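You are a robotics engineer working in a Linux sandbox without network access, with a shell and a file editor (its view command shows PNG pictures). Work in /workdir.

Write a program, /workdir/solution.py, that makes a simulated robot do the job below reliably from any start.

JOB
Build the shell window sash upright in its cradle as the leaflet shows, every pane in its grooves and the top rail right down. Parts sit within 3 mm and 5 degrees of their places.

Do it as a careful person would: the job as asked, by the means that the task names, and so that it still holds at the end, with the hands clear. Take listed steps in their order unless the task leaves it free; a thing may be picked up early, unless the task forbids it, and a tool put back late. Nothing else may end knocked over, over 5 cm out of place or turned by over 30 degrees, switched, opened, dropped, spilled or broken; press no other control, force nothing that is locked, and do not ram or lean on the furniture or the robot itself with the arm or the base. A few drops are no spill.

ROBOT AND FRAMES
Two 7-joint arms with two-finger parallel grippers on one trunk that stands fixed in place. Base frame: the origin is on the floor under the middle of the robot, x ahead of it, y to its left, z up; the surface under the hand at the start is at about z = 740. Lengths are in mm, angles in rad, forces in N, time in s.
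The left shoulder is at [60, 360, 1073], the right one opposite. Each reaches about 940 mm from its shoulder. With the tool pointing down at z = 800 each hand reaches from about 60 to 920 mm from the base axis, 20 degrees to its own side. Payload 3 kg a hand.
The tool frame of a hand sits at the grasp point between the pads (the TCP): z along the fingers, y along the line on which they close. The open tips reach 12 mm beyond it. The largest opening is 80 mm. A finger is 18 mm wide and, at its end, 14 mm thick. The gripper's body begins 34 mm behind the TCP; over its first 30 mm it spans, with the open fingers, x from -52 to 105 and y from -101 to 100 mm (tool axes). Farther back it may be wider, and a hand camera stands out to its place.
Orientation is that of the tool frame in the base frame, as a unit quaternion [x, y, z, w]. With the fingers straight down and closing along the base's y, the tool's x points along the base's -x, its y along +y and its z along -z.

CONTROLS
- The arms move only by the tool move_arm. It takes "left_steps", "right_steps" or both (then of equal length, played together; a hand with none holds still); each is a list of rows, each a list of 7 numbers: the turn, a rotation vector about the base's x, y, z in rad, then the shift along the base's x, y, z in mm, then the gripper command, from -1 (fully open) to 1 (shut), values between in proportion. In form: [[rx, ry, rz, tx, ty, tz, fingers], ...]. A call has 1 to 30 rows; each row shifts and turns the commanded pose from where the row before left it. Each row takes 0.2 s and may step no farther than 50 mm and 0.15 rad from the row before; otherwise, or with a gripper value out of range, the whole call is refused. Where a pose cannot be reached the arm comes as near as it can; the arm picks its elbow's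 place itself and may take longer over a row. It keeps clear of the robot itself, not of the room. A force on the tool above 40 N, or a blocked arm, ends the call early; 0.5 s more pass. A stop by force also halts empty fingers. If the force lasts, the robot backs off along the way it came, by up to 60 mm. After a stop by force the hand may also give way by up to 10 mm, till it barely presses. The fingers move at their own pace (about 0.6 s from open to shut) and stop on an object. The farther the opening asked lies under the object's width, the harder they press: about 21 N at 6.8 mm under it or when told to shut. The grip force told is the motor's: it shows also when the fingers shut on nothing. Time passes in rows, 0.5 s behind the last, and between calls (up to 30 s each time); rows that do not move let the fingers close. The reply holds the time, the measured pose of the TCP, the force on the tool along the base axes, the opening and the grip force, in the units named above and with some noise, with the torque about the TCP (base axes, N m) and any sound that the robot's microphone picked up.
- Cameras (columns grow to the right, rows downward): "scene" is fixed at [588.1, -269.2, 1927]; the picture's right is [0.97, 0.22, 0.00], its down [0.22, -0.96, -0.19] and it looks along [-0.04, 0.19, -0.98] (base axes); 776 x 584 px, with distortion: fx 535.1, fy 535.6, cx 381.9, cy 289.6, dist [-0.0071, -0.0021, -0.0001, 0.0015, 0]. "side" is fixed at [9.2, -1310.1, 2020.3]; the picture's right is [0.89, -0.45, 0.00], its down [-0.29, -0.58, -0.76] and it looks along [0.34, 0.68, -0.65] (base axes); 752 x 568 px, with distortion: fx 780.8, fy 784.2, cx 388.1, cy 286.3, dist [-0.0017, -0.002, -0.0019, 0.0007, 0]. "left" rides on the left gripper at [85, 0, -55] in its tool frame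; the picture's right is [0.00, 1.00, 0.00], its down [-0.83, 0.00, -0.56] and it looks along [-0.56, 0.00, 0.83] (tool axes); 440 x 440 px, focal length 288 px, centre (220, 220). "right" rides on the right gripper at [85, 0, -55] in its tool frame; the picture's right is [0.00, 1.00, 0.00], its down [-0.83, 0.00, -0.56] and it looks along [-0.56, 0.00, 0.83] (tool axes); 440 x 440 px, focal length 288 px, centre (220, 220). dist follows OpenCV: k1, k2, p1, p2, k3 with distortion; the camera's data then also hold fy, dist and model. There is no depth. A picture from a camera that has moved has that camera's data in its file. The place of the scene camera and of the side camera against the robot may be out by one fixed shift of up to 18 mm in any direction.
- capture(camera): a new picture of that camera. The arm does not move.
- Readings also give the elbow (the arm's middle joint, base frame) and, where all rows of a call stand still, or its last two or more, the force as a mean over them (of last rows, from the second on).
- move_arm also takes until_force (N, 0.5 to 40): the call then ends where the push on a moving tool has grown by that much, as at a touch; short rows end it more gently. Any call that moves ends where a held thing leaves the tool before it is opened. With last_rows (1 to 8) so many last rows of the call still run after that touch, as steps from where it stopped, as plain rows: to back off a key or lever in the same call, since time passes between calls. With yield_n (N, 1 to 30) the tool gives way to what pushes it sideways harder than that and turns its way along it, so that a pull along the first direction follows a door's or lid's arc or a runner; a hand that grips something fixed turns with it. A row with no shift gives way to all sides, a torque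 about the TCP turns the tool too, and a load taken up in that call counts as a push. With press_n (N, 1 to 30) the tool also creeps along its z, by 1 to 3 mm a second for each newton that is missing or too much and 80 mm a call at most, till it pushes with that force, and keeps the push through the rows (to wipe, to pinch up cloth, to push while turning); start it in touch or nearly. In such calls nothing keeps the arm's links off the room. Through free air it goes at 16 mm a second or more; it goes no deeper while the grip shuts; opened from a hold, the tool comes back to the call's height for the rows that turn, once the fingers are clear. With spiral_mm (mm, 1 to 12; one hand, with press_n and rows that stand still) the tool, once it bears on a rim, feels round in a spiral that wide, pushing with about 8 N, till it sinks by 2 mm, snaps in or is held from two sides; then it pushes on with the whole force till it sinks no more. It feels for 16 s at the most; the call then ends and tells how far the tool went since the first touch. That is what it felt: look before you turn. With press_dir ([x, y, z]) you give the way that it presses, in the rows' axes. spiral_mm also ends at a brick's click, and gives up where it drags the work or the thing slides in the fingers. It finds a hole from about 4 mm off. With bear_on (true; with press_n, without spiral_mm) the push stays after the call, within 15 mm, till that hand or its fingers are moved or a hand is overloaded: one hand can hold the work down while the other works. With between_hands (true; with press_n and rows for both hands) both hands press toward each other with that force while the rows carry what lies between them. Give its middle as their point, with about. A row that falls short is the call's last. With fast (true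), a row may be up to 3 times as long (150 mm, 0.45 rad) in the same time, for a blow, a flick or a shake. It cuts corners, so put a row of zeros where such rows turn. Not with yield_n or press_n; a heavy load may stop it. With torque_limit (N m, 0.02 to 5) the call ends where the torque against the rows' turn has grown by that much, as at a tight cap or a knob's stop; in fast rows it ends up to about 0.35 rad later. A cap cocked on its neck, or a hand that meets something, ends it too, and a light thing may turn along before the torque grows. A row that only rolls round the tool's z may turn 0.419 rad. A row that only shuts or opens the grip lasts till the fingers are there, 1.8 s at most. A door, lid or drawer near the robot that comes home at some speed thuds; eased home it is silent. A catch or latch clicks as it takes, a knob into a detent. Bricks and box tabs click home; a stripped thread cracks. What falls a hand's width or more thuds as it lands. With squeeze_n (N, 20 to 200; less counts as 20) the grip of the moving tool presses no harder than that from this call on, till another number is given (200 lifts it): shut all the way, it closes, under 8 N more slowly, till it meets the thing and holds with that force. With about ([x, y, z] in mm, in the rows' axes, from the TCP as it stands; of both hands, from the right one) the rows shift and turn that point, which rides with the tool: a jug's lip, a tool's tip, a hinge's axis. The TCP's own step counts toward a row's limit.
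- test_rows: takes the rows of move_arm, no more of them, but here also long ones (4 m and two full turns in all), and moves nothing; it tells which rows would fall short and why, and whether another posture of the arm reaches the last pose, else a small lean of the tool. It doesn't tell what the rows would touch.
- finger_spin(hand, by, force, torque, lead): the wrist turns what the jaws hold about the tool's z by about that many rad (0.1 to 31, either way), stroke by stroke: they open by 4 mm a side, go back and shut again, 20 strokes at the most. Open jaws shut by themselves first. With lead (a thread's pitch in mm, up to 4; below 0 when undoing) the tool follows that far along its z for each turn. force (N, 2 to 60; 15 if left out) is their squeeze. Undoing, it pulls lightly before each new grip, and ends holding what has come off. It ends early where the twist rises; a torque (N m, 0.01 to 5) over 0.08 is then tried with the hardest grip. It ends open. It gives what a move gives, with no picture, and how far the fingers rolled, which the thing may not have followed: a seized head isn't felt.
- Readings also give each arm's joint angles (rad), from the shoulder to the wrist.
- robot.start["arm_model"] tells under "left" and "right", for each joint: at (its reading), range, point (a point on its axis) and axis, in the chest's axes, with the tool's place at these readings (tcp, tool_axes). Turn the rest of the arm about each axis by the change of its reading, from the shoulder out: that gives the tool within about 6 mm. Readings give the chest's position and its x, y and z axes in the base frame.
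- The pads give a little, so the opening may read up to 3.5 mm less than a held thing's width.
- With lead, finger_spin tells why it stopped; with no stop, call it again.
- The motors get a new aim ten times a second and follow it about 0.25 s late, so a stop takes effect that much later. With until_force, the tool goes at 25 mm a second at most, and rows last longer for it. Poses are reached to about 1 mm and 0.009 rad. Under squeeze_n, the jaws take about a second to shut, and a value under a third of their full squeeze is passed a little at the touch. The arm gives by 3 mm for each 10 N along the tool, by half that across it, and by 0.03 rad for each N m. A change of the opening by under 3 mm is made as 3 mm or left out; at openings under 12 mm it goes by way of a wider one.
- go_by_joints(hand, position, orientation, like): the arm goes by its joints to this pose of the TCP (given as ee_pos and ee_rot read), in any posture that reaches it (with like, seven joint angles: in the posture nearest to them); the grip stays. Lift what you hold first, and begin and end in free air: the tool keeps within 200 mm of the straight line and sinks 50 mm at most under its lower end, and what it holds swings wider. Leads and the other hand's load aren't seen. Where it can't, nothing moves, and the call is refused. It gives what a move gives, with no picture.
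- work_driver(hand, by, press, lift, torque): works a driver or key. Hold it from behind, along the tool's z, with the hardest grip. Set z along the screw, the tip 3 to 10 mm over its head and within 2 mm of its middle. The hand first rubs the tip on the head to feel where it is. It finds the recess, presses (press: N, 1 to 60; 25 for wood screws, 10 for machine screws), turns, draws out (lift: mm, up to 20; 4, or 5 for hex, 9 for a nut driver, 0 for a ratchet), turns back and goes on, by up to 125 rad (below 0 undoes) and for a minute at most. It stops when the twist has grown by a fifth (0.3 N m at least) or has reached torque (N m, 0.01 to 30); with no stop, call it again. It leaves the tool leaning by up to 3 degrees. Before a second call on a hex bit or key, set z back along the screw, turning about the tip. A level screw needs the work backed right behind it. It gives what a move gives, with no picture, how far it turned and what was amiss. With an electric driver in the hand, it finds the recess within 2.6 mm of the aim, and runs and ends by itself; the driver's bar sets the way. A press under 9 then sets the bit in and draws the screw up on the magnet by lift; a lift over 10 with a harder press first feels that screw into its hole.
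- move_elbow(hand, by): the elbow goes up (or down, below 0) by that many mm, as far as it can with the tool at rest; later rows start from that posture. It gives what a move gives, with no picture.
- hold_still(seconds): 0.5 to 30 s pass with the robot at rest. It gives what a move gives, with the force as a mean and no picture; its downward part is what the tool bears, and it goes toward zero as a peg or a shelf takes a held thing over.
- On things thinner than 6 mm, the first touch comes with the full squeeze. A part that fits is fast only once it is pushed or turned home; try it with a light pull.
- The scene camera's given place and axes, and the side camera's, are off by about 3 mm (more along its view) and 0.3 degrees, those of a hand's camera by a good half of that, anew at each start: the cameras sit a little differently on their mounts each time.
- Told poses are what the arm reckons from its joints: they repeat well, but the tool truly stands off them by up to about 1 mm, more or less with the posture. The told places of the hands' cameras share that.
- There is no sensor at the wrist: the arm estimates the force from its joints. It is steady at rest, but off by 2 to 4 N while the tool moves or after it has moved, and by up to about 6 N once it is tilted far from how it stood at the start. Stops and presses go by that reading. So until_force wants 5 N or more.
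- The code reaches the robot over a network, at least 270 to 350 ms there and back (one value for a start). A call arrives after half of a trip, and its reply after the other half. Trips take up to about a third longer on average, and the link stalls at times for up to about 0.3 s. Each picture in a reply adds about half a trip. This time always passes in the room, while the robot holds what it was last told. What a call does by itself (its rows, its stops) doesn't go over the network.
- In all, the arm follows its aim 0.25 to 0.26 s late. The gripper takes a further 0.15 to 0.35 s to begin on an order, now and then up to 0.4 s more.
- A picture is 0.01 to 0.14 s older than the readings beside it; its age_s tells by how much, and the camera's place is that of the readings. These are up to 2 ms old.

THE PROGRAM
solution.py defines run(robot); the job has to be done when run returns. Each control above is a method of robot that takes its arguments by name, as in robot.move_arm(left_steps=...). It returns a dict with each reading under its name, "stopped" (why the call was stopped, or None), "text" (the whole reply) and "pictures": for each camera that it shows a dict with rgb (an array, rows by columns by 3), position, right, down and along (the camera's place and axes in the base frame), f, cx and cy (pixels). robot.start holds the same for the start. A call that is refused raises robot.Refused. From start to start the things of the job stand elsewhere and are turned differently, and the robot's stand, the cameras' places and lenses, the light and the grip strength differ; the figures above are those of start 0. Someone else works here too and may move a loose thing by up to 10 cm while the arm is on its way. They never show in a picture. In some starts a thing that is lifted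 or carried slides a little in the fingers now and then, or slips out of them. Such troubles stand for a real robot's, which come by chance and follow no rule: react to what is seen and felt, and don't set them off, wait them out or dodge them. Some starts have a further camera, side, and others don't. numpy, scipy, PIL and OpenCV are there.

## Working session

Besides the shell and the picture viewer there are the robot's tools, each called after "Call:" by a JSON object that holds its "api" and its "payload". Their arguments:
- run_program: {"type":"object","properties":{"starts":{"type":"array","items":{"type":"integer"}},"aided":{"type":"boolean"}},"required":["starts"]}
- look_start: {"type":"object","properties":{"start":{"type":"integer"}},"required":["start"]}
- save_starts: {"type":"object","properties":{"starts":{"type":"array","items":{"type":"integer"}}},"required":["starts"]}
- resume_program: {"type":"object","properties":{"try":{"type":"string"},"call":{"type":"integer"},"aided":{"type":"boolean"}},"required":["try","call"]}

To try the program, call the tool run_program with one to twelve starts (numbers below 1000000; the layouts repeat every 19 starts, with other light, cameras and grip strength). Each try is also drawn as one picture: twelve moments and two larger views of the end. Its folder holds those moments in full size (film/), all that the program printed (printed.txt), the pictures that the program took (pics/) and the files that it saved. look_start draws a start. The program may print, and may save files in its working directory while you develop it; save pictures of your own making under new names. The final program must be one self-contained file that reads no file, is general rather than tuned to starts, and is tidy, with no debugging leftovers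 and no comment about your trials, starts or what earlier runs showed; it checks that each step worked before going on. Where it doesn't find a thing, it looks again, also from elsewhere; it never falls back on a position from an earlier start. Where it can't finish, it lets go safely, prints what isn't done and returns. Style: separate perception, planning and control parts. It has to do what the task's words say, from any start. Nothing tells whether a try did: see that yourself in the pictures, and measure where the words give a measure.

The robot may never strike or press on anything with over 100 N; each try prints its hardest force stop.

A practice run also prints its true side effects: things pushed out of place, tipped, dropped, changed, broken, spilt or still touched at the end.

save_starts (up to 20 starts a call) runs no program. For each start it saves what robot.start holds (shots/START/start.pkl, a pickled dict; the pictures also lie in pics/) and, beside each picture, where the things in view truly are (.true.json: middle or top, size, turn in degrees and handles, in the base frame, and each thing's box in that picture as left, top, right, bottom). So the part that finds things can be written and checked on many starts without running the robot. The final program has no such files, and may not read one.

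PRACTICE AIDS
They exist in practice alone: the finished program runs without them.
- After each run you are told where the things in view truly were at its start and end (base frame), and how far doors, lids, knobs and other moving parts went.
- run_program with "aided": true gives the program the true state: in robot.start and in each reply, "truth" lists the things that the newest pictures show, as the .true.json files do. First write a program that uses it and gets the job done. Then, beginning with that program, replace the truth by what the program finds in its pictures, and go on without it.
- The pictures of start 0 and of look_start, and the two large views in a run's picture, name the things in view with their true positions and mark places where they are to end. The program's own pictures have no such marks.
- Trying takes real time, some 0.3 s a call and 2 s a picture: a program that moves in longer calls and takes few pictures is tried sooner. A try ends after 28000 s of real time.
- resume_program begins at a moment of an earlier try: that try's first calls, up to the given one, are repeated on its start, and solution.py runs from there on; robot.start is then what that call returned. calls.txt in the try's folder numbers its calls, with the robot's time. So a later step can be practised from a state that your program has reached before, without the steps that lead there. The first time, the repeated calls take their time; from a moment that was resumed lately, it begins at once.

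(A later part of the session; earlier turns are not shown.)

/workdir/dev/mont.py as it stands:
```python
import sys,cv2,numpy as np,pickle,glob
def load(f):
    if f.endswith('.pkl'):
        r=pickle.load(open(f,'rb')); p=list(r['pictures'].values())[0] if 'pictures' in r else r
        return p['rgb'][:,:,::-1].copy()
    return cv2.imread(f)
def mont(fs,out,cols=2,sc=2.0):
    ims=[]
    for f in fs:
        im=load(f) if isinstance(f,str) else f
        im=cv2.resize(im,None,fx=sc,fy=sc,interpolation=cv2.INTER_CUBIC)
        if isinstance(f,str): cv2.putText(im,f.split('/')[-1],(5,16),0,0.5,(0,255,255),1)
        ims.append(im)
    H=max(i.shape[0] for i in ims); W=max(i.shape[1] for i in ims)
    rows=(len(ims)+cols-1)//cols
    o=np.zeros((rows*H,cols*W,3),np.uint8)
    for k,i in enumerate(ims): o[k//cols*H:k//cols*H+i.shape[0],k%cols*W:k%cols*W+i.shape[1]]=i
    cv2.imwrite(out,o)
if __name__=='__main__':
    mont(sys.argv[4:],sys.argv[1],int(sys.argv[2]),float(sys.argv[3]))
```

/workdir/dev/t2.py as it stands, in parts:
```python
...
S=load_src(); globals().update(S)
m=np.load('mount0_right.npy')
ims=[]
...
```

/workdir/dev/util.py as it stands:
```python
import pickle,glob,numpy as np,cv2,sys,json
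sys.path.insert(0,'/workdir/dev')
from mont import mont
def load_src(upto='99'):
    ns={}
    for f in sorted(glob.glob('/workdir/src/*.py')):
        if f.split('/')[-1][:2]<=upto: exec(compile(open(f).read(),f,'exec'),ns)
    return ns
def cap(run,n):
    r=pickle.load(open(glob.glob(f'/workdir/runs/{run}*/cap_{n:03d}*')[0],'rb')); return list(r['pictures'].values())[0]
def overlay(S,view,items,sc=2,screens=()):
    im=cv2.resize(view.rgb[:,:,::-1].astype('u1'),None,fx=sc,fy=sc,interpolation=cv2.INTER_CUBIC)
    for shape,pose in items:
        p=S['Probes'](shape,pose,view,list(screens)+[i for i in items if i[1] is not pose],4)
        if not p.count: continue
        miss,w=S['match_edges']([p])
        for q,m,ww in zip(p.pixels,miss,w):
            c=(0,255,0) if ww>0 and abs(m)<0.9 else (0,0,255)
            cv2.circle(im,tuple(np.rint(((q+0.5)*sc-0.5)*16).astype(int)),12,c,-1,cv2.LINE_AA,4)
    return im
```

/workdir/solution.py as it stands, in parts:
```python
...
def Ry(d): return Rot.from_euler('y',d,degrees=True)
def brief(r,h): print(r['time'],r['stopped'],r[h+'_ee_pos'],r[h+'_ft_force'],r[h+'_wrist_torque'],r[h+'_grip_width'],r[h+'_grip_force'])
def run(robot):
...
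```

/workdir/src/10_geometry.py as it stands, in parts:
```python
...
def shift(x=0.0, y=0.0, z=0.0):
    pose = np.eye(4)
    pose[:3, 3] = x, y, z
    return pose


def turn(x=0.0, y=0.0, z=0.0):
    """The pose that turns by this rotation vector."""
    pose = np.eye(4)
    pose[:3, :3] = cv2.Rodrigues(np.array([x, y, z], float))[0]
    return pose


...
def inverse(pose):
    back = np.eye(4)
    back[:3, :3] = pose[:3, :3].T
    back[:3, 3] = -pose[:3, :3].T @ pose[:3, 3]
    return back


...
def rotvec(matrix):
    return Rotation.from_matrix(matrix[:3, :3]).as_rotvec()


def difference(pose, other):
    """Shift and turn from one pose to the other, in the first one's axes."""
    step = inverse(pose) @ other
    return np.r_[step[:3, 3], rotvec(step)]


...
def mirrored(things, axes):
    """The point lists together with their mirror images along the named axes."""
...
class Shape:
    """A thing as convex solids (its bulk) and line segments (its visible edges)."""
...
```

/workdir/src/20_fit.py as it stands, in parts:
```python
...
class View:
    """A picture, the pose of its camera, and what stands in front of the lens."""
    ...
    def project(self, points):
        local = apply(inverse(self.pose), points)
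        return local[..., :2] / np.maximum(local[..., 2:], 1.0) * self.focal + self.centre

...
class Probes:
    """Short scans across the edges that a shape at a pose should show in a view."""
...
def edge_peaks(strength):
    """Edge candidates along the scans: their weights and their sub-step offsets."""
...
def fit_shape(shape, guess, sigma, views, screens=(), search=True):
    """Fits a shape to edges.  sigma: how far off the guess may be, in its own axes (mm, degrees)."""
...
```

View /workdir/v/a.png

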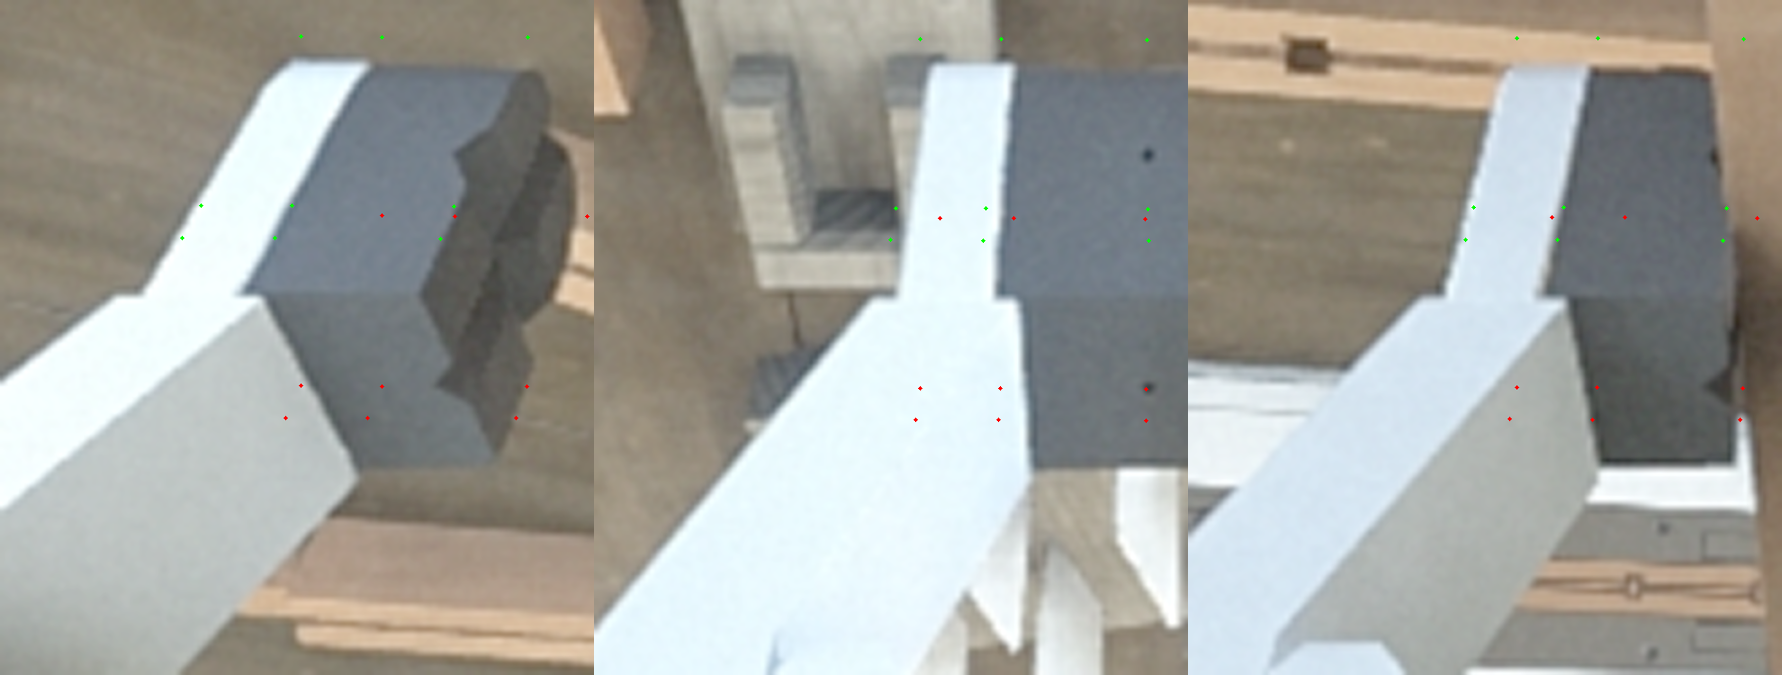

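```bash
cd /workdir/dev; cat > t3.py <<'EOF'
from util import *
S=load_src(); globals().update(S)
from scipy.optimize import least_squares
m=np.load('mount0_right.npy')
def toolview(pic,mount):
    v=View(pic,mount); v.pose=CAMERA_IN_TOOL@mount; v.eye=v.pose[:3,3]; return v
vo=toolview(cap('003',11),m); vc=toolview(cap('003',22),m)
def tri(a,b):
    a=np.array(a)/5.4-0.5+(5,290); b=(np.array(b)-(594,0))/5.4-0.5+(120,290)
    r=least_squares(lambda X:np.r_[vo.project(X*(1,-1,1)-(0,39.95,0))-a,vc.project(X*(1,-1,1))-b],[9,10,0.]); return r.x.round(2)
for n,a,b in [('A',(290,62),(932,64)),('B',(370,64),(1014,65)),('C',(146,294),(900,297)),('D',(245,293),(996,297)),('E',(116,296),(873,297)),('F',(261,296),(1017,298)),('G',(358,480),(1032,482))]:
    print(n,tri(a,b))
E0=np.array([[(8.8,13.2,-4),(8.8,13.2,8)],[(8.8,8.3,-4),(8.8,8.3,8)],[(7.8,8.8,11),(7.8,12.5,11)],[(7.8,1,10.8),(7.8,7.5,10.8)],[(-8.8,0.5,-5.3),(-8.8,6.5,-5.3)],[(8,7.3,-5.3),(-8,7.3,-5.3)],
 [(8.8,15.5,-6),(9.3,21,-14)],[(-8.8,8,-6),(-9.3,15,-16)],[(8.8,8,-6),(9.3,15,-16)]],float)
def shape(E,w):
    return Shape([box(.01,.01,.01)],mirrored(list(E+(0,w/2,0)),'y'),0.7)
data=[(toolview(cap('003',n),m),79.9) for n in (0,6,9,11,12,13)]+[(vc,0.0)]*4
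E=E0.copy()
for it in range(8):
    for k in range(len(E)):
        rows=[]
        for v,w in data:
            p=Probes(shape(E[k:k+1],w),np.eye(4),v,[],10)
            wt,fr=edge_peaks(p.strength); sc=max(1,6-it*1.5)
            pick=(wt*np.exp(-0.5*(p.offsets/sc)**2)).argmax(1); r=np.arange(p.count)
            miss=p.offsets[pick]+fr[r,pick]*.5; L=p.local.copy(); s=np.sign(L[:,1]); L[:,1]=abs(L[:,1])-w/2
            t=((L-E[k,0])@(E[k,1]-E[k,0]))/((E[k,1]-E[k,0])**2).sum()
            rows.append((v,w,s,t,p.pixels+miss[:,None]*p.normals,p.normals,wt[r,pick]))
        def res(x):
            x=x.reshape(2,3); o=[(x-E0[k]).ravel()/1.0]
            for v,w,s,t,tg,n,wt in rows:
                X=x[0]+t[:,None]*(x[1]-x[0])+(0,w/2,0); X[:,1]*=s
                o.append(((v.project(X)-tg)*n).sum(1)*wt)
            return np.concatenate(o)
        r=least_squares(res,E[k].ravel(),loss='soft_l1',f_scale=0.5); E[k]=r.x.reshape(2,3)
        if it==7: print(k,E[k].round(2).tolist(),np.median(abs(r.fun)).round(2))
np.save('fing.npy',E)
out=[]
for s in range(19):
    d=pickle.load(open(f'../shots/{s}/start.pkl','rb'))
    for h in ('left','right'):
        v=toolview(d['pictures'][h],np.eye(4))
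        f=fit_shape(shape(E,d[h+'_grip_width']),np.eye(4),(2,2,2,0.15,0.15,0.15),[v])
        x=difference(np.eye(4),f.pose); out.append(x)
        print(s,h,x[:3].round(2),np.degrees(x[3:]).round(2),round(f.support,2),f.count)
print(np.mean(out,0).round(3),np.std(out,0).round(3))
EOF
python3 t3.py
```

```text
A [10.27 12.88  8.97]
B [10.42  7.96  8.75]
C [11.01 12.75 -6.62]
D [10.75  7.87 -6.42]
E [11.24 14.08 -6.83]
F [11.14  6.75 -6.77]
G [-6.09  6.56 -7.18]
0 [[10.86, 13.03, -4.01], [10.95, 12.88, 7.99]] 0.11
1 [[11.03, 7.99, -3.99], [10.74, 8.02, 8.01]] 0.1
2 [[7.78, 8.8, 11.0], [7.77, 12.5, 10.94]] 0.09
3 [[7.65, 1.01, 10.75], [7.9, 7.5, 10.87]] 0.17
4 [[-8.75, 0.51, -5.01], [-8.85, 6.5, -5.13]] 0.16
5 [[8.0, 6.68, -6.84], [-8.0, 6.75, -6.75]] 0.08
6 [[10.78, 13.99, -6.22], [11.81, 18.44, -14.23]] 0.08
7 [[-6.73, 6.61, -6.33], [-7.14, 11.95, -16.35]] 0.13
8 [[11.53, 5.72, -6.42], [11.6, 12.35, -16.42]] 0.11
0 left [-1.77  1.86  3.13] [-0.06  0.01  0.03] 0.92 212
0 right [ 0.77  0.73 -1.8 ] [-0.13 -0.01  0.08] 0.97 214
1 left [ 0.47 -0.8   1.35] [ 0.06  0.02 -0.03] 0.9 217
1 right [ 0.88 -0.5  -1.12] [0.01 0.01 0.  ] 0.93 214
2 left [-0.96  1.66  1.93] [ 0.11  0.02 -0.06] 0.94 218
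2 right [ 1.79  0.03 -4.68] [-0.09  0.    0.06] 0.94 204
3 left [-1.75  0.42  2.58] [ 0.06  0.03 -0.03] 0.9 214
3 right [ 0.93 -0.17 -0.74] [-0.11  0.    0.08] 0.93 207
4 left [ 0.23 -1.65 -1.55] [ 0.03  0.01 -0.01] 0.93 214
4 right [-0.88 -2.03 -0.36] [ 0.1   0.01 -0.04] 0.9 209
5 left [-0.38 -0.55 -0.91] [ 0.06  0.   -0.03] 0.95 213
5 right [0.93 0.14 0.37] [-0.15 -0.01  0.1 ] 0.9 207
6 left [ 1.08  0.12 -0.63] [ 0.05  0.01 -0.03] 0.94 213
6 right [ 3.12 -0.67 -1.96] [-0.13 -0.01  0.1 ] 0.9 208
7 left [-0.39  1.06 -0.84] [-0.07 -0.01  0.05] 0.97 211
7 right [ 0.23 -0.51  0.54] [ 0.06  0.01 -0.02] 0.95 214
8 left [ 0.7   0.03 -5.35] [ 0.08  0.01 -0.04] 0.87 204
8 right [-0.48 -0.69  0.37] [0.   0.04 0.01] 0.96 208
9 left [-3.12  0.82  3.42] [-0.01  0.03  0.03] 0.97 216
9 right [ 0.42 -1.   -0.39] [ 0.04 -0.01 -0.  ] 0.97 215
10 left [ 0.03 -0.04  1.83] [-0.03  0.01  0.03] 0.94 214
10 right [-1.62 -0.98  2.81] [-0.04 -0.    0.05] 0.87 214
11 left [ 0.7  -0.75  0.44] [-0.02  0.01  0.01] 0.95 211
11 right [-2.64 -0.98  2.25] [-0.06  0.    0.05] 0.94 211
12 left [-0.65 -2.3   0.17] [0.02 0.02 0.  ] 0.95 210
12 right [ 1.14  0.13 -0.96] [-0.08 -0.01  0.04] 0.95 209
13 left [ 2.89 -1.34 -1.22] [ 0.13  0.   -0.08] 0.95 208
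13 right [0.17 1.2  1.46] [ 0.01 -0.   -0.01] 0.93 207
14 left [-1.08  0.58  0.93] [-0.03  0.01  0.02] 0.88 216
14 right [ 1.17 -0.83 -0.84] [-0.05  0.    0.03] 0.89 210
15 left [-1.42  0.54  0.89] [-0.1   0.02  0.07] 0.93 214
15 right [-0.48  0.58 -0.15] [-0.12 -0.01  0.07] 0.98 212
16 left [-1.71 -1.38  2.34] [-0.05  0.01  0.05] 0.97 216
16 right [ 2.26  1.27 -0.97] [-0.03 -0.01  0.01] 0.91 209
17 left [ 0.34  0.8  -0.13] [-0.1  -0.02  0.06] 0.97 213
17 right [1.56 1.73 0.19] [ 0.04  0.01 -0.01] 0.94 210
18 left [-0.83 -1.05 -0.06] [-0.    0.01  0.01] 0.92 213
18 right [ 1.06  0.32 -2.34] [-0.09 -0.01  0.05] 0.91 208
[ 0.071 -0.11   0.    -0.     0.     0.   ] [1.391e+00 1.021e+00 1.876e+00 1.000e-03 0.000e+00 1.000e-03]
```

```bash
cd /workdir; cat > dev/collect.py <<'EOF'
import pickle
FLIP=np.diag([-1.,1,-1,1])
def tool_pose(p,yaw=0,tilt=0,roll=0): return shift(*p)@turn(z=yaw)@turn(y=tilt)@turn(x=roll)@FLIP
def run(robot):
    log=[]; pics=[]
    st={h:np.r_[robot.start[h+'_ee_pos'],0,0,0.] for h in('left','right')}
    def go(h,x):
        x=np.array(x,float); x[3:]=deg(x[3:]); d=x-st[h]
        n=int(max(1,np.ceil(np.linalg.norm(d[:3])/45),np.ceil(np.abs(d[3:]).sum()/0.14)))
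        P=[st[h]+d*k/n for k in range(n+1)]; P=[tool_pose(p[:3],*p[3:]) for p in P]
        rows=[[*rotvec(b@inverse(a)),*(b[:3,3]-a[:3,3]),-1.] for a,b in zip(P,P[1:])]
        rows=[[float(v) for v in r] for r in rows]
        for k in range(0,n,30):
            r=robot.move_arm(**{h+'_steps':rows[k:k+30]})
            log.append((h,P[k:k+31],{a:b for a,b in r.items() if a not in('pictures','truth')}))
            if r['stopped'] or 'short' in r['text']: print(r['text'])
        st[h]=x
    def look(h,x,y):
        yaw=180 if h=='right' else -180
        go(h,[x-40,y,1027,yaw,34.1,0]); r=robot.capture(camera=h); pics.append((h,r['pictures'][h],r.get('truth')))
    go('left',[250,520,1080,0,0,0])
    for x,y in [(740,-60),(400,-60),(400,-450),(740,-450)]: look('right',x,y)
    go('right',[250,-520,1080,0,0,0])
    for x,y in [(400,330),(740,330)]: look('left',x,y)
    go('left',[250,520,1080,0,0,0])
    r=robot.capture(camera='scene'); pics.append(('scene',r['pictures']['scene'],r.get('truth')))
    if abs(robot.start['left_ee_pos'][0]-562.6)<40:
        rng=np.random.default_rng(int(robot.start['left_ee_pos'][1]))
        for k in range(14):
            go('right',[rng.uniform(380,650),rng.uniform(-500,50),rng.uniform(930,1050),rng.uniform(-90,180),rng.uniform(-45,45),0])
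    pickle.dump((robot.start,log,pics),open('survey.pkl','wb'))
EOF
cat src/00* src/10* dev/collect.py > solution.py
```

```text
(no output)
```

Call:
{"api": "run_program", "payload": {"starts": [0,1,2,3,4,5,6,7,8,9,10,11]}}

```text
start 0: the program ran to its end; ended at 107 s after 31 calls; force stops 0; side effects: none; picture: runs/005_start0/film.png
truly, at the start (base frame, mm): sash rail middle [455.0, 10.0, 754.0], turned -87.0 degrees; sash rail middle [663.0, -50.0, 754.0], turned -88.0 degrees; sash stile middle [385.0, -195.0, 753.0], turned 96.0 degrees; sash mullion middle [586.0, -380.0, 748.0], turned -65.0 degrees; sash mullion middle [879.0, -366.0, 748.0], turned 107.0 degrees; sash mullion middle [759.0, -353.0, 748.0], turned -96.0 degrees; sash stile middle [484.0, -345.0, 753.0], turned -79.0 degrees; shell pane middle [415.0, 368.0, 779.0], turned -73.0 degrees; shell pane middle [441.0, 284.0, 779.0], turned -73.0 degrees; shell pane middle [469.0, 384.0, 779.0], turned -73.0 degrees; shell pane middle [494.0, 300.0, 779.0], turned -73.0 degrees; shell pane middle [522.0, 400.0, 779.0], turned -73.0 degrees; shell pane middle [548.0, 316.0, 779.0], turned -73.0 degrees; shell pane middle [576.0, 417.0, 779.0], turned -73.0 degrees; shell pane middle [601.0, 332.0, 779.0], turned -73.0 degrees; short bar middle [774.0, 39.0, 747.0], turned 158.0 degrees
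truly, at the end (base frame, mm): sash rail middle [455.0, 10.0, 754.0], turned -87.0 degrees; sash rail middle [663.0, -50.0, 754.0], turned -88.0 degrees; sash stile middle [385.0, -195.0, 753.0], turned 96.0 degrees; sash mullion middle [586.0, -380.0, 748.0], turned -65.0 degrees; sash mullion middle [879.0, -366.0, 748.0], turned 107.0 degrees; sash mullion middle [759.0, -353.0, 748.0], turned -96.0 degrees; sash stile middle [484.0, -345.0, 753.0], turned -79.0 degrees; shell pane middle [415.0, 368.0, 779.0], turned -73.0 degrees; shell pane middle [441.0, 284.0, 779.0], turned -73.0 degrees; shell pane middle [469.0, 384.0, 779.0], turned -73.0 degrees; shell pane middle [494.0, 300.0, 779.0], turned -73.0 degrees; shell pane middle [522.0, 400.0, 779.0], turned -73.0 degrees; shell pane middle [548.0, 316.0, 779.0], turned -73.0 degrees; shell pane middle [576.0, 417.0, 779.0], turned -73.0 degrees; shell pane middle [601.0, 332.0, 779.0], turned -73.0 degrees; short bar middle [774.0, 39.0, 747.0], turned 158.0 degrees
82.9, 311.9, 1286.0]
right_ee_pos: [358.7, -215.3, 1027.0]
right_ee_rot: [0.956, 0.0, 0.292, -0.001]
right_ft_force: [-0.2, 1.3, 2.5]
right_wrist_torque: [-0.1, 0.14, -0.05]
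right_grip_width: 79.9
right_grip_force: 0.1
right_joint angles: [1.189, -1.134, -0.721, 3.032, -1.318, 1.023, -1.749]
right_elbow: [14.1, -622.0, 1262.9]
right hand out of reach, approached as far as the arm can: row 4 (row 4: the arm would meet the robot's body; short by 19.0 mm and 0.0 rad)
right joints allow a turn about the tool's z of: [3.84, -0.349]
chest position: [0.1, -0.2, 1073.0]
chest axes: [[1.0, 0.0003, 0.0], [-0.0003, 1.0, -0.0001], [0.0, 0.0001, 1.0]]
time: 30.5
left_ee_pos: [338.9, 368.3, 1036.8]
left_ee_rot: [0.924, 0.3, 0.224, -0.073]
left_ft_force: [-0.8, 0.4, -1.1]
left_wrist_torque: [-0.07, -0.1, -0.05]
left_grip_width: 79.9
left_grip_force: 0.1
left_joint angles: [1.147, -1.688, -0.805, 3.033, -1.302, 1.798, -1.548]
left_elbow: [-17.0, 677.1, 1093.1]
left hand out of reach, approached as far as the arm can: row 22 (row 22: the arm would meet the robot's body; short by 4.0 mm and 0.052 rad)
right_ee_pos: [248.0, -286.2, 1080.5]
right_ee_rot: [0.002, 1.0, 0.0, 0.001]
right_ft_force: [-0.1, 0.4, 2.4]
right_wrist_torque: [-0.05, -0.07, 0.1]
right_grip_width: 79.9
right_grip_force: 0.1
right_joint angles: [0.82, -1.335, -0.337, 2.929, -0.33, 1.536, 0.754]
right_elbow: [-117.0, -590.0, 1222.0]
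left joints allow a turn about the tool's z of: [0.0, -3.491]
chest position: [-0.0, -0.3, 1073.0]
chest axes: [[1.0, -0.0004, 0.0001], [0.0004, 1.0, 0.0001], [-0.0001, -0.0001, 1.0]]
time: 67.4
left_ee_pos: [228.1, 557.6, 1091.1]
left_ee_rot: [-0.266, 0.949, -0.16, 0.058]
left_ft_force: [-0.8, 0.0, -1.8]
left_wrist_torque: [-0.11, -0.12, 0.05]
left_grip_width: 79.9
left_grip_force: 0.1
left_joint angles: [0.082, -1.468, -0.864, 2.73, -0.56, 1.602, 0.347]
left_elbow: [-243.0, 447.9, 1159.0]
right_ee_pos: [613.1, 182.4, 1009.1]
right_ee_rot: [0.256, 0.957, 0.035, -0.13]
right_ft_force: [-0.6, -1.3, 1.5]
right_wrist_torque: [0.07, -0.08, 0.18]
right_grip_width: 79.9
right_grip_force: 0.0
right_joint angles: [0.859, 1.187, -0.668, 0.415, 0.86, 1.733, 1.155]
right_elbow: [305.9, -153.0, 1131.9]
right hand out of reach, approached as far as the arm can: row 7 (row 7: the arm is stretched; short by 19.0 mm and 0.105 rad)
right joints allow a turn about the tool's z of: [0.873, -4.887]
chest position: [-0.0, -0.3, 1073.0]
chest axes: [[1.0, 0.0, 0.0], [0.0, 1.0, 0.0], [0.0, 0.0, 1.0]]

start 1: the program ran to its end; ended at 41 s after 16 calls; force stops 0; side effects: none; picture: runs/005_start1/film.png
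truly, at the start (base frame, mm): sash rail middle [516.0, -6.0, 754.0], turned -87.0 degrees; sash rail middle [744.0, -5.0, 754.0], turned -101.0 degrees; sash stile middle [415.0, -254.0, 753.0], turned 73.0 degrees; sash mullion middle [838.0, -102.0, 748.0], turned 94.0 degrees; sash mullion middle [724.0, -292.0, 748.0], turned -89.0 degrees; sash mullion middle [783.0, -360.0, 748.0], turned -78.0 degrees; sash stile middle [651.0, -313.0, 753.0], turned -91.0 degrees; shell pane middle [490.0, 442.0, 779.0], turned -77.0 degrees; shell pane middle [509.0, 356.0, 779.0], turned -77.0 degrees; shell pane middle [544.0, 454.0, 779.0], turned -77.0 degrees; shell pane middle [564.0, 368.0, 779.0], turned -77.0 degrees; shell pane middle [599.0, 467.0, 779.0], turned -77.0 degrees; shell pane middle [619.0, 381.0, 779.0], turned -77.0 degrees; shell pane middle [654.0, 479.0, 779.0], turned -77.0 degrees; shell pane middle [673.0, 393.0, 779.0], turned -77.0 degrees; short bar middle [844.0, 329.0, 747.0], turned 7.0 degrees
truly, at the end (base frame, mm): sash rail middle [516.0, -6.0, 754.0], turned -87.0 degrees; sash rail middle [744.0, -5.0, 754.0], turned -101.0 degrees; sash stile middle [415.0, -254.0, 753.0], turned 73.0 degrees; sash mullion middle [838.0, -102.0, 748.0], turned 94.0 degrees; sash mullion middle [724.0, -292.0, 748.0], turned -89.0 degrees; sash mullion middle [783.0, -360.0, 748.0], turned -78.0 degrees; sash stile middle [651.0, -313.0, 753.0], turned -91.0 degrees; shell pane middle [490.0, 442.0, 779.0], turned -77.0 degrees; shell pane middle [509.0, 356.0, 779.0], turned -77.0 degrees; shell pane middle [544.0, 454.0, 779.0], turned -77.0 degrees; shell pane middle [564.0, 368.0, 779.0], turned -77.0 degrees; shell pane middle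 [599.0, 467.0, 779.0], turned -77.0 degrees; shell pane middle [619.0, 381.0, 779.0], turned -77.0 degrees; shell pane middle [654.0, 479.0, 779.0], turned -77.0 degrees; shell pane middle [673.0, 393.0, 779.0], turned -77.0 degrees; short bar middle [844.0, 329.0, 747.0], turned 7.0 degrees
time: 14.7
left_ee_pos: [249.5, 520.2, 1079.5]
left_ee_rot: [0.0, 1.0, 0.001, 0.001]
left_ft_force: [-0.2, -0.2, -0.1]
left_wrist_torque: [0.22, 0.19, -0.06]
left_grip_width: 80.1
left_grip_force: 0.1
left_joint angles: [-0.298, -1.107, -0.337, 2.859, -0.307, 1.372, -0.391]
left_elbow: [-185.1, 312.9, 1284.1]
right_ee_pos: [360.7, -220.0, 1027.9]
right_ee_rot: [0.957, 0.004, 0.291, 0.0]
right_ft_force: [1.0, 1.6, -0.6]
right_wrist_torque: [-0.1, 0.15, -0.18]
right_grip_width: 80.1
right_grip_force: 0.1
right_joint angles: [1.194, -1.162, -0.742, 3.032, -1.33, 1.047, -1.77]
right_elbow: [14.0, -628.0, 1254.0]
right hand out of reach, approached as far as the arm can: row 4 (row 4: the arm would meet the robot's body; short by 12.0 mm and 0.0 rad)
right joints allow a turn about the tool's z of: [3.84, 0.0]
chest position: [-0.2, 0.2, 1073.1]
chest axes: [[1.0, 0.0003, 0.0001], [-0.0003, 1.0, -0.0003], [-0.0001, 0.0003, 1.0]]
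time: 30.7
left_ee_pos: [337.3, 370.2, 1036.7]
left_ee_rot: [0.923, 0.304, 0.223, -0.074]
left_ft_force: [1.3, 1.7, -0.2]
left_wrist_torque: [-0.1, 0.28, -0.09]
left_grip_width: 80.1
left_grip_force: 0.0
left_joint angles: [1.147, -1.693, -0.803, 3.033, -1.299, 1.81, -1.543]
left_elbow: [-18.0, 677.0, 1091.0]
left hand out of reach, approached as far as the arm can: row 22 (row 22: the arm would meet the robot's body; short by 4.0 mm and 0.052 rad)
right_ee_pos: [250.0, -290.3, 1081.4]
right_ee_rot: [-0.003, 1.0, -0.001, 0.002]
right_ft_force: [0.2, -1.0, -1.1]
right_wrist_torque: [0.23, 0.16, -0.18]
right_grip_width: 80.1
right_grip_force: 0.1
right_joint angles: [0.826, -1.342, -0.353, 2.923, -0.346, 1.546, 0.747]
right_elbow: [-116.1, -593.1, 1220.0]
left joints allow a turn about the tool's z of: [2.094, -3.491]
chest position: [-0.1, -0.2, 1073.1]
chest axes: [[1.0, 0.0, 0.0], [0.0, 1.0, 0.0002], [0.0, -0.0002, 1.0]]

start 2: the program ran to its end; ended at 95 s after 30 calls; force stops 0; side effects: none; picture: runs/005_start2/film.png
truly, at the start (base frame, mm): sash rail middle [489.0, 33.0, 754.0], turned -102.0 degrees; sash rail middle [657.0, -97.0, 754.0], turned -91.0 degrees; sash stile middle [826.0, -423.0, 753.0], turned 80.0 degrees; sash mullion middle [526.0, -318.0, 748.0], turned -20.0 degrees; sash mullion middle [583.0, -447.0, 748.0], turned -139.0 degrees; sash mullion middle [749.0, -194.0, 748.0], turned -63.0 degrees; sash stile middle [495.0, -216.0, 753.0], turned 176.0 degrees; shell pane middle [574.0, 356.0, 779.0], turned -69.0 degrees; shell pane middle [606.0, 274.0, 779.0], turned -69.0 degrees; shell pane middle [626.0, 376.0, 779.0], turned -69.0 degrees; shell pane middle [658.0, 294.0, 779.0], turned -69.0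 degrees; shell pane middle [678.0, 397.0, 779.0], turned -69.0 degrees; shell pane middle [710.0, 314.0, 779.0], turned -69.0 degrees; shell pane middle [731.0, 417.0, 779.0], turned -69.0 degrees; shell pane middle [762.0, 335.0, 779.0], turned -69.0 degrees; short bar middle [376.0, 239.0, 747.0], turned 170.0 degrees
truly, at the end (base frame, mm): sash rail middle [489.0, 33.0, 754.0], turned -102.0 degrees; sash rail middle [657.0, -97.0, 754.0], turned -91.0 degrees; sash stile middle [826.0, -423.0, 753.0], turned 80.0 degrees; sash mullion middle [526.0, -318.0, 748.0], turned -20.0 degrees; sash mullion middle [583.0, -447.0, 748.0], turned -139.0 degrees; sash mullion middle [749.0, -194.0, 748.0], turned -63.0 degrees; sash stile middle [495.0, -216.0, 753.0], turned 176.0 degrees; shell pane middle [574.0, 356.0, 779.0], turned -69.0 degrees; shell pane middle [606.0, 274.0, 779.0], turned -69.0 degrees; shell pane middle [626.0, 376.0, 779.0], turned -69.0 degrees; shell pane middle [658.0, 294.0, 779.0], turned -69.0 degrees; shell pane middle [678.0, 397.0, 779.0], turned -69.0 degrees; shell pane middle [710.0, 314.0, 779.0], turned -69.0 degrees; shell pane middle [731.0, 417.0, 779.0], turned -69.0 degrees; shell pane middle [762.0, 335.0, 779.0], turned -69.0 degrees; short bar middle [376.0, 239.0, 747.0], turned 170.0 degrees
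1.792, -1.534]
left_elbow: [-20.2, 676.0, 1098.0]
left hand out of reach, approached as far as the arm can: row 22 (row 22: the arm would meet the robot's body; short by 5.0 mm and 0.07 rad)
right_ee_pos: [249.3, -288.5, 1080.5]
right_ee_rot: [0.002, 1.0, 0.002, -0.002]
right_ft_force: [1.7, 2.1, 1.3]
right_wrist_torque: [-0.39, 0.26, -0.04]
right_grip_width: 79.9
right_grip_force: 0.0
right_joint angles: [0.798, -1.33, -0.333, 2.927, -0.319, 1.532, 0.731]
right_elbow: [-122.0, -585.1, 1224.1]
left joints allow a turn about the tool's z of: [0.349, -3.491]
chest position: [-0.0, -0.0, 1072.9]
chest axes: [[1.0, -0.0003, 0.0], [0.0003, 1.0, 0.0001], [0.0, -0.0001, 1.0]]
time: 50.7
left_ee_pos: [226.8, 558.6, 1090.7]
left_ee_rot: [-0.274, 0.947, -0.159, 0.058]
left_ft_force: [0.4, 1.2, 0.6]
left_wrist_torque: [-0.14, -0.01, 0.04]
left_grip_width: 79.9
left_grip_force: 0.0
left_joint angles: [0.063, -1.457, -0.86, 2.731, -0.552, 1.592, 0.344]
left_elbow: [-243.0, 442.0, 1162.1]
right_ee_pos: [626.8, 190.2, 981.7]
right_ee_rot: [0.946, -0.307, -0.099, -0.035]
right_ft_force: [2.0, 0.5, 0.1]
right_wrist_torque: [-0.2, 0.3, -0.12]
right_grip_width: 79.9
right_grip_force: 0.0
right_joint angles: [0.721, 1.196, -0.021, 0.394, 0.223, 1.595, -1.801]
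right_elbow: [305.0, -146.9, 1112.1]
right hand out of reach, approached as far as the arm can: row 8 (row 8: the arm is stretched; short by 4.0 mm and 0.105 rad)
right joints allow a turn about the tool's z of: [3.84, -1.92]
chest position: [-0.1, -0.0, 1072.9]
chest axes: [[1.0, -0.0001, 0.0], [0.0001, 1.0, 0.0], [0.0, 0.0, 1.0]]
time: 53.4
left_ee_pos: [226.7, 558.7, 1090.7]
left_ee_rot: [-0.274, 0.947, -0.159, 0.058]
left_ft_force: [1.0, 0.8, -0.2]
left_wrist_torque: [-0.13, 0.03, 0.05]
left_grip_width: 79.9
left_grip_force: 0.1
left_joint angles: [0.063, -1.457, -0.86, 2.731, -0.552, 1.592, 0.344]
left_elbow: [-243.0, 442.0, 1162.1]
right_ee_pos: [605.5, 201.3, 981.2]
right_ee_rot: [0.836, -0.544, 0.058, 0.046]
right_ft_force: [1.6, -1.0, 0.6]
right_wrist_torque: [0.02, 0.29, 0.0]
right_grip_width: 79.9
right_grip_force: 0.0
right_joint angles: [0.89, 1.173, -0.215, 0.433, 0.066, 1.613, -1.19]
right_elbow: [277.2, -119.9, 1120.9]
right hand out of reach, approached as far as the arm can: row 8 (row 8: the arm is stretched; short by 3.0 mm and 0.087 rad)
right joints allow a turn about the tool's z of: [3.316, -2.443]
chest position: [-0.1, 0.1, 1072.9]
chest axes: [[1.0, 0.0, 0.0], [0.0, 1.0, 0.0], [0.0, 0.0, 1.0]]

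start 3: the program ran to its end; ended at 40 s after 16 calls; force stops 0; side effects: none; picture: runs/005_start3/film.png
truly, at the start (base frame, mm): sash rail middle [498.0, 57.0, 754.0], turned -94.0 degrees; sash rail middle [656.0, 88.0, 754.0], turned -85.0 degrees; sash stile middle [369.0, -212.0, 753.0], turned 20.0 degrees; sash mullion middle [598.0, -268.0, 748.0], turned 80.0 degrees; sash mullion middle [720.0, -215.0, 748.0], turned -92.0 degrees; sash mullion middle [844.0, -282.0, 748.0], turned 77.0 degrees; sash stile middle [437.0, -414.0, 753.0], turned -131.0 degrees; shell pane middle [496.0, 422.0, 779.0], turned -85.0 degrees; shell pane middle [505.0, 335.0, 779.0], turned -85.0 degrees; shell pane middle [552.0, 427.0, 779.0], turned -85.0 degrees; shell pane middle [560.0, 340.0, 779.0], turned -85.0 degrees; shell pane middle [608.0, 433.0, 779.0], turned -85.0 degrees; shell pane middle [616.0, 345.0, 779.0], turned -85.0 degrees; shell pane middle [663.0, 438.0, 779.0], turned -85.0 degrees; shell pane middle [672.0, 350.0, 779.0], turned -85.0 degrees; short bar middle [735.0, 14.0, 747.0], turned 67.0 degrees
truly, at the end (base frame, mm): sash rail middle [498.0, 57.0, 754.0], turned -94.0 degrees; sash rail middle [656.0, 88.0, 754.0], turned -85.0 degrees; sash stile middle [369.0, -212.0, 753.0], turned 20.0 degrees; sash mullion middle [598.0, -268.0, 748.0], turned 80.0 degrees; sash mullion middle [720.0, -215.0, 748.0], turned -92.0 degrees; sash mullion middle [844.0, -282.0, 748.0], turned 77.0 degrees; sash stile middle [437.0, -414.0, 753.0], turned -131.0 degrees; shell pane middle [496.0, 422.0, 779.0], turned -85.0 degrees; shell pane middle [505.0, 335.0, 779.0], turned -85.0 degrees; shell pane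 middle [552.0, 427.0, 779.0], turned -85.0 degrees; shell pane middle [560.0, 340.0, 779.0], turned -85.0 degrees; shell pane middle [608.0, 433.0, 779.0], turned -85.0 degrees; shell pane middle [616.0, 345.0, 779.0], turned -85.0 degrees; shell pane middle [663.0, 438.0, 779.0], turned -85.0 degrees; shell pane middle [672.0, 350.0, 779.0], turned -85.0 degrees; short bar middle [735.0, 14.0, 747.0], turned 67.0 degrees
time: 14.4
left_ee_pos: [250.1, 519.5, 1079.7]
left_ee_rot: [0.0, 1.0, 0.0, 0.0]
left_ft_force: [0.1, -0.3, 0.4]
left_wrist_torque: [-0.01, 0.01, 0.03]
left_grip_width: 80.0
left_grip_force: 0.2
left_joint angles: [-0.295, -1.105, -0.337, 2.857, -0.305, 1.374, -0.389]
left_elbow: [-184.9, 313.8, 1285.0]
right_ee_pos: [359.9, -218.0, 1027.9]
right_ee_rot: [0.956, 0.001, 0.295, -0.001]
right_ft_force: [0.2, -0.1, -0.2]
right_wrist_torque: [-0.11, -0.26, -0.02]
right_grip_width: 80.0
right_grip_force: 0.0
right_joint angles: [1.19, -1.154, -0.733, 3.035, -1.332, 1.037, -1.758]
right_elbow: [12.9, -626.0, 1257.0]
right hand out of reach, approached as far as the arm can: row 4 (row 4: the arm would meet the robot's body; short by 16.0 mm and 0.0 rad)
right joints allow a turn about the tool's z of: [3.84, -0.175]
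chest position: [-0.1, 0.4, 1073.0]
chest axes: [[1.0, 0.0003, 0.0001], [-0.0003, 1.0, -0.0002], [-0.0001, 0.0002, 1.0]]
time: 29.7
left_ee_pos: [338.8, 368.1, 1036.7]
left_ee_rot: [0.924, 0.301, 0.223, -0.072]
left_ft_force: [-0.5, -0.9, 0.5]
left_wrist_torque: [0.17, 0.05, 0.02]
left_grip_width: 80.0
left_grip_force: 0.1
left_joint angles: [1.141, -1.682, -0.803, 3.033, -1.299, 1.791, -1.55]
left_elbow: [-19.2, 676.1, 1094.9]
left hand out of reach, approached as far as the arm can: row 22 (row 22: the arm would meet the robot's body; short by 4.0 mm and 0.052 rad)
right_ee_pos: [248.9, -288.6, 1081.2]
right_ee_rot: [0.002, 1.0, 0.002, -0.001]
right_ft_force: [0.3, 2.1, 0.8]
right_wrist_torque: [-0.14, -0.11, 0.03]
right_grip_width: 80.0
right_grip_force: 0.0
right_joint angles: [0.822, -1.337, -0.349, 2.923, -0.335, 1.541, 0.752]
right_elbow: [-117.2, -591.0, 1222.1]
left joints allow a turn about the tool's z of: [0.0, -3.491]
chest position: [-0.0, 0.1, 1073.0]
chest axes: [[1.0, -0.0004, 0.0001], [0.0004, 1.0, 0.0001], [-0.0001, -0.0001, 1.0]]

start 4: the program ran to its end; ended at 40 s after 16 calls; force stops 0; side effects: none; picture: runs/005_start4/film.png
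truly, at the start (base frame, mm): sash rail middle [545.0, -10.0, 754.0], turned -91.0 degrees; sash rail middle [720.0, 2.0, 754.0], turned -96.0 degrees; sash stile middle [588.0, -369.0, 753.0], turned -90.0 degrees; sash mullion middle [658.0, -308.0, 748.0], turned -92.0 degrees; sash mullion middle [724.0, -360.0, 748.0], turned -81.0 degrees; sash mullion middle [801.0, -348.0, 748.0], turned 77.0 degrees; sash stile middle [370.0, -307.0, 753.0], turned 149.0 degrees; shell pane middle [535.0, 346.0, 779.0], turned -86.0 degrees; shell pane middle [541.0, 258.0, 779.0], turned -86.0 degrees; shell pane middle [591.0, 350.0, 779.0], turned -86.0 degrees; shell pane middle [597.0, 262.0, 779.0], turned -86.0 degrees; shell pane middle [647.0, 354.0, 779.0], turned -86.0 degrees; shell pane middle [653.0, 266.0, 779.0], turned -86.0 degrees; shell pane middle [703.0, 358.0, 779.0], turned -86.0 degrees; shell pane middle [709.0, 270.0, 779.0], turned -86.0 degrees; short bar middle [779.0, 90.0, 747.0], turned 88.0 degrees
truly, at the end (base frame, mm): sash rail middle [545.0, -10.0, 754.0], turned -91.0 degrees; sash rail middle [720.0, 2.0, 754.0], turned -96.0 degrees; sash stile middle [588.0, -369.0, 753.0], turned -90.0 degrees; sash mullion middle [658.0, -308.0, 748.0], turned -92.0 degrees; sash mullion middle [724.0, -360.0, 748.0], turned -81.0 degrees; sash mullion middle [801.0, -348.0, 748.0], turned 77.0 degrees; sash stile middle [370.0, -307.0, 753.0], turned 149.0 degrees; shell pane middle [535.0, 346.0, 779.0], turned -86.0 degrees; shell pane middle [541.0, 258.0, 779.0], turned -86.0 degrees; shell pane middle [591.0, 350.0, 779.0], turned -86.0 degrees; shell pane middle [597.0, 262.0, 779.0], turned -86.0 degrees; shell pane middle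 [647.0, 354.0, 779.0], turned -86.0 degrees; shell pane middle [653.0, 266.0, 779.0], turned -86.0 degrees; shell pane middle [703.0, 358.0, 779.0], turned -86.0 degrees; shell pane middle [709.0, 270.0, 779.0], turned -86.0 degrees; short bar middle [779.0, 90.0, 747.0], turned 88.0 degrees
time: 14.6
left_ee_pos: [250.4, 518.9, 1081.0]
left_ee_rot: [0.0, 1.0, 0.0, 0.0]
left_ft_force: [0.0, 0.2, -0.4]
left_wrist_torque: [0.01, -0.09, -0.11]
left_grip_width: 79.9
left_grip_force: 0.1
left_joint angles: [-0.278, -1.11, -0.351, 2.854, -0.318, 1.382, -0.377]
left_elbow: [-187.1, 319.1, 1282.9]
right_ee_pos: [362.2, -220.5, 1026.3]
right_ee_rot: [0.957, 0.001, 0.292, -0.002]
right_ft_force: [2.1, -1.0, 1.4]
right_wrist_torque: [0.11, 0.27, 0.07]
right_grip_width: 79.9
right_grip_force: 0.1
right_joint angles: [1.182, -1.145, -0.738, 3.032, -1.328, 1.025, -1.765]
right_elbow: [12.0, -624.0, 1259.1]
right hand out of reach, approached as far as the arm can: row 4 (row 4: the arm would meet the robot's body; short by 12.0 mm and 0.0 rad)
right joints allow a turn about the tool's z of: [3.84, 0.0]
chest position: [0.5, -0.8, 1073.1]
chest axes: [[1.0, 0.0003, -0.0005], [-0.0003, 1.0, 0.0008], [0.0005, -0.0008, 1.0]]
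time: 29.8
left_ee_pos: [339.8, 368.2, 1037.2]
left_ee_rot: [0.924, 0.301, 0.225, -0.072]
left_ft_force: [0.0, -0.6, -0.1]
left_wrist_torque: [0.05, -0.2, 0.0]
left_grip_width: 79.9
left_grip_force: 0.2
left_joint angles: [1.138, -1.679, -0.801, 3.033, -1.297, 1.784, -1.552]
left_elbow: [-20.0, 676.2, 1095.9]
left hand out of reach, approached as far as the arm can: row 22 (row 22: the arm would meet the robot's body; short by 4.0 mm and 0.052 rad)
right_ee_pos: [251.2, -289.8, 1080.6]
right_ee_rot: [0.0, 1.0, 0.001, 0.0]
right_ft_force: [2.2, 0.1, -1.1]
right_wrist_torque: [0.08, 0.32, -0.11]
right_grip_width: 79.9
right_grip_force: 0.0
right_joint angles: [0.808, -1.333, -0.347, 2.927, -0.335, 1.534, 0.735]
right_elbow: [-119.0, -588.1, 1222.9]
left joints allow a turn about the tool's z of: [0.349, -3.491]
chest position: [0.5, 0.2, 1073.1]
chest axes: [[1.0, -0.0004, -0.0003], [0.0004, 1.0, -0.0002], [0.0003, 0.0002, 1.0]]

start 5: the program ran to its end; ended at 43 s after 16 calls; force stops 0; side effects: none; picture: runs/005_start5/film.png
truly, at the start (base frame, mm): sash rail middle [504.0, -123.0, 754.0], turned -89.0 degrees; sash rail middle [675.0, -113.0, 754.0], turned -89.0 degrees; sash stile middle [430.0, -406.0, 753.0], turned -133.0 degrees; sash mullion middle [673.0, -533.0, 748.0], turned 94.0 degrees; sash mullion middle [855.0, -556.0, 748.0], turned 101.0 degrees; sash mullion middle [763.0, -440.0, 748.0], turned -87.0 degrees; sash stile middle [542.0, -470.0, 753.0], turned -87.0 degrees; shell pane middle [491.0, 291.0, 779.0], turned -122.0 degrees; shell pane middle [445.0, 216.0, 779.0], turned -122.0 degrees; shell pane middle [539.0, 262.0, 779.0], turned -122.0 degrees; shell pane middle [492.0, 187.0, 779.0],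 turned -122.0 degrees; shell pane middle [586.0, 232.0, 779.0], turned -122.0 degrees; shell pane middle [540.0, 157.0, 779.0], turned -122.0 degrees; shell pane middle [634.0, 202.0, 779.0], turned -122.0 degrees; shell pane middle [587.0, 128.0, 779.0], turned -122.0 degrees; short bar middle [755.0, 184.0, 747.0], turned 159.0 degrees
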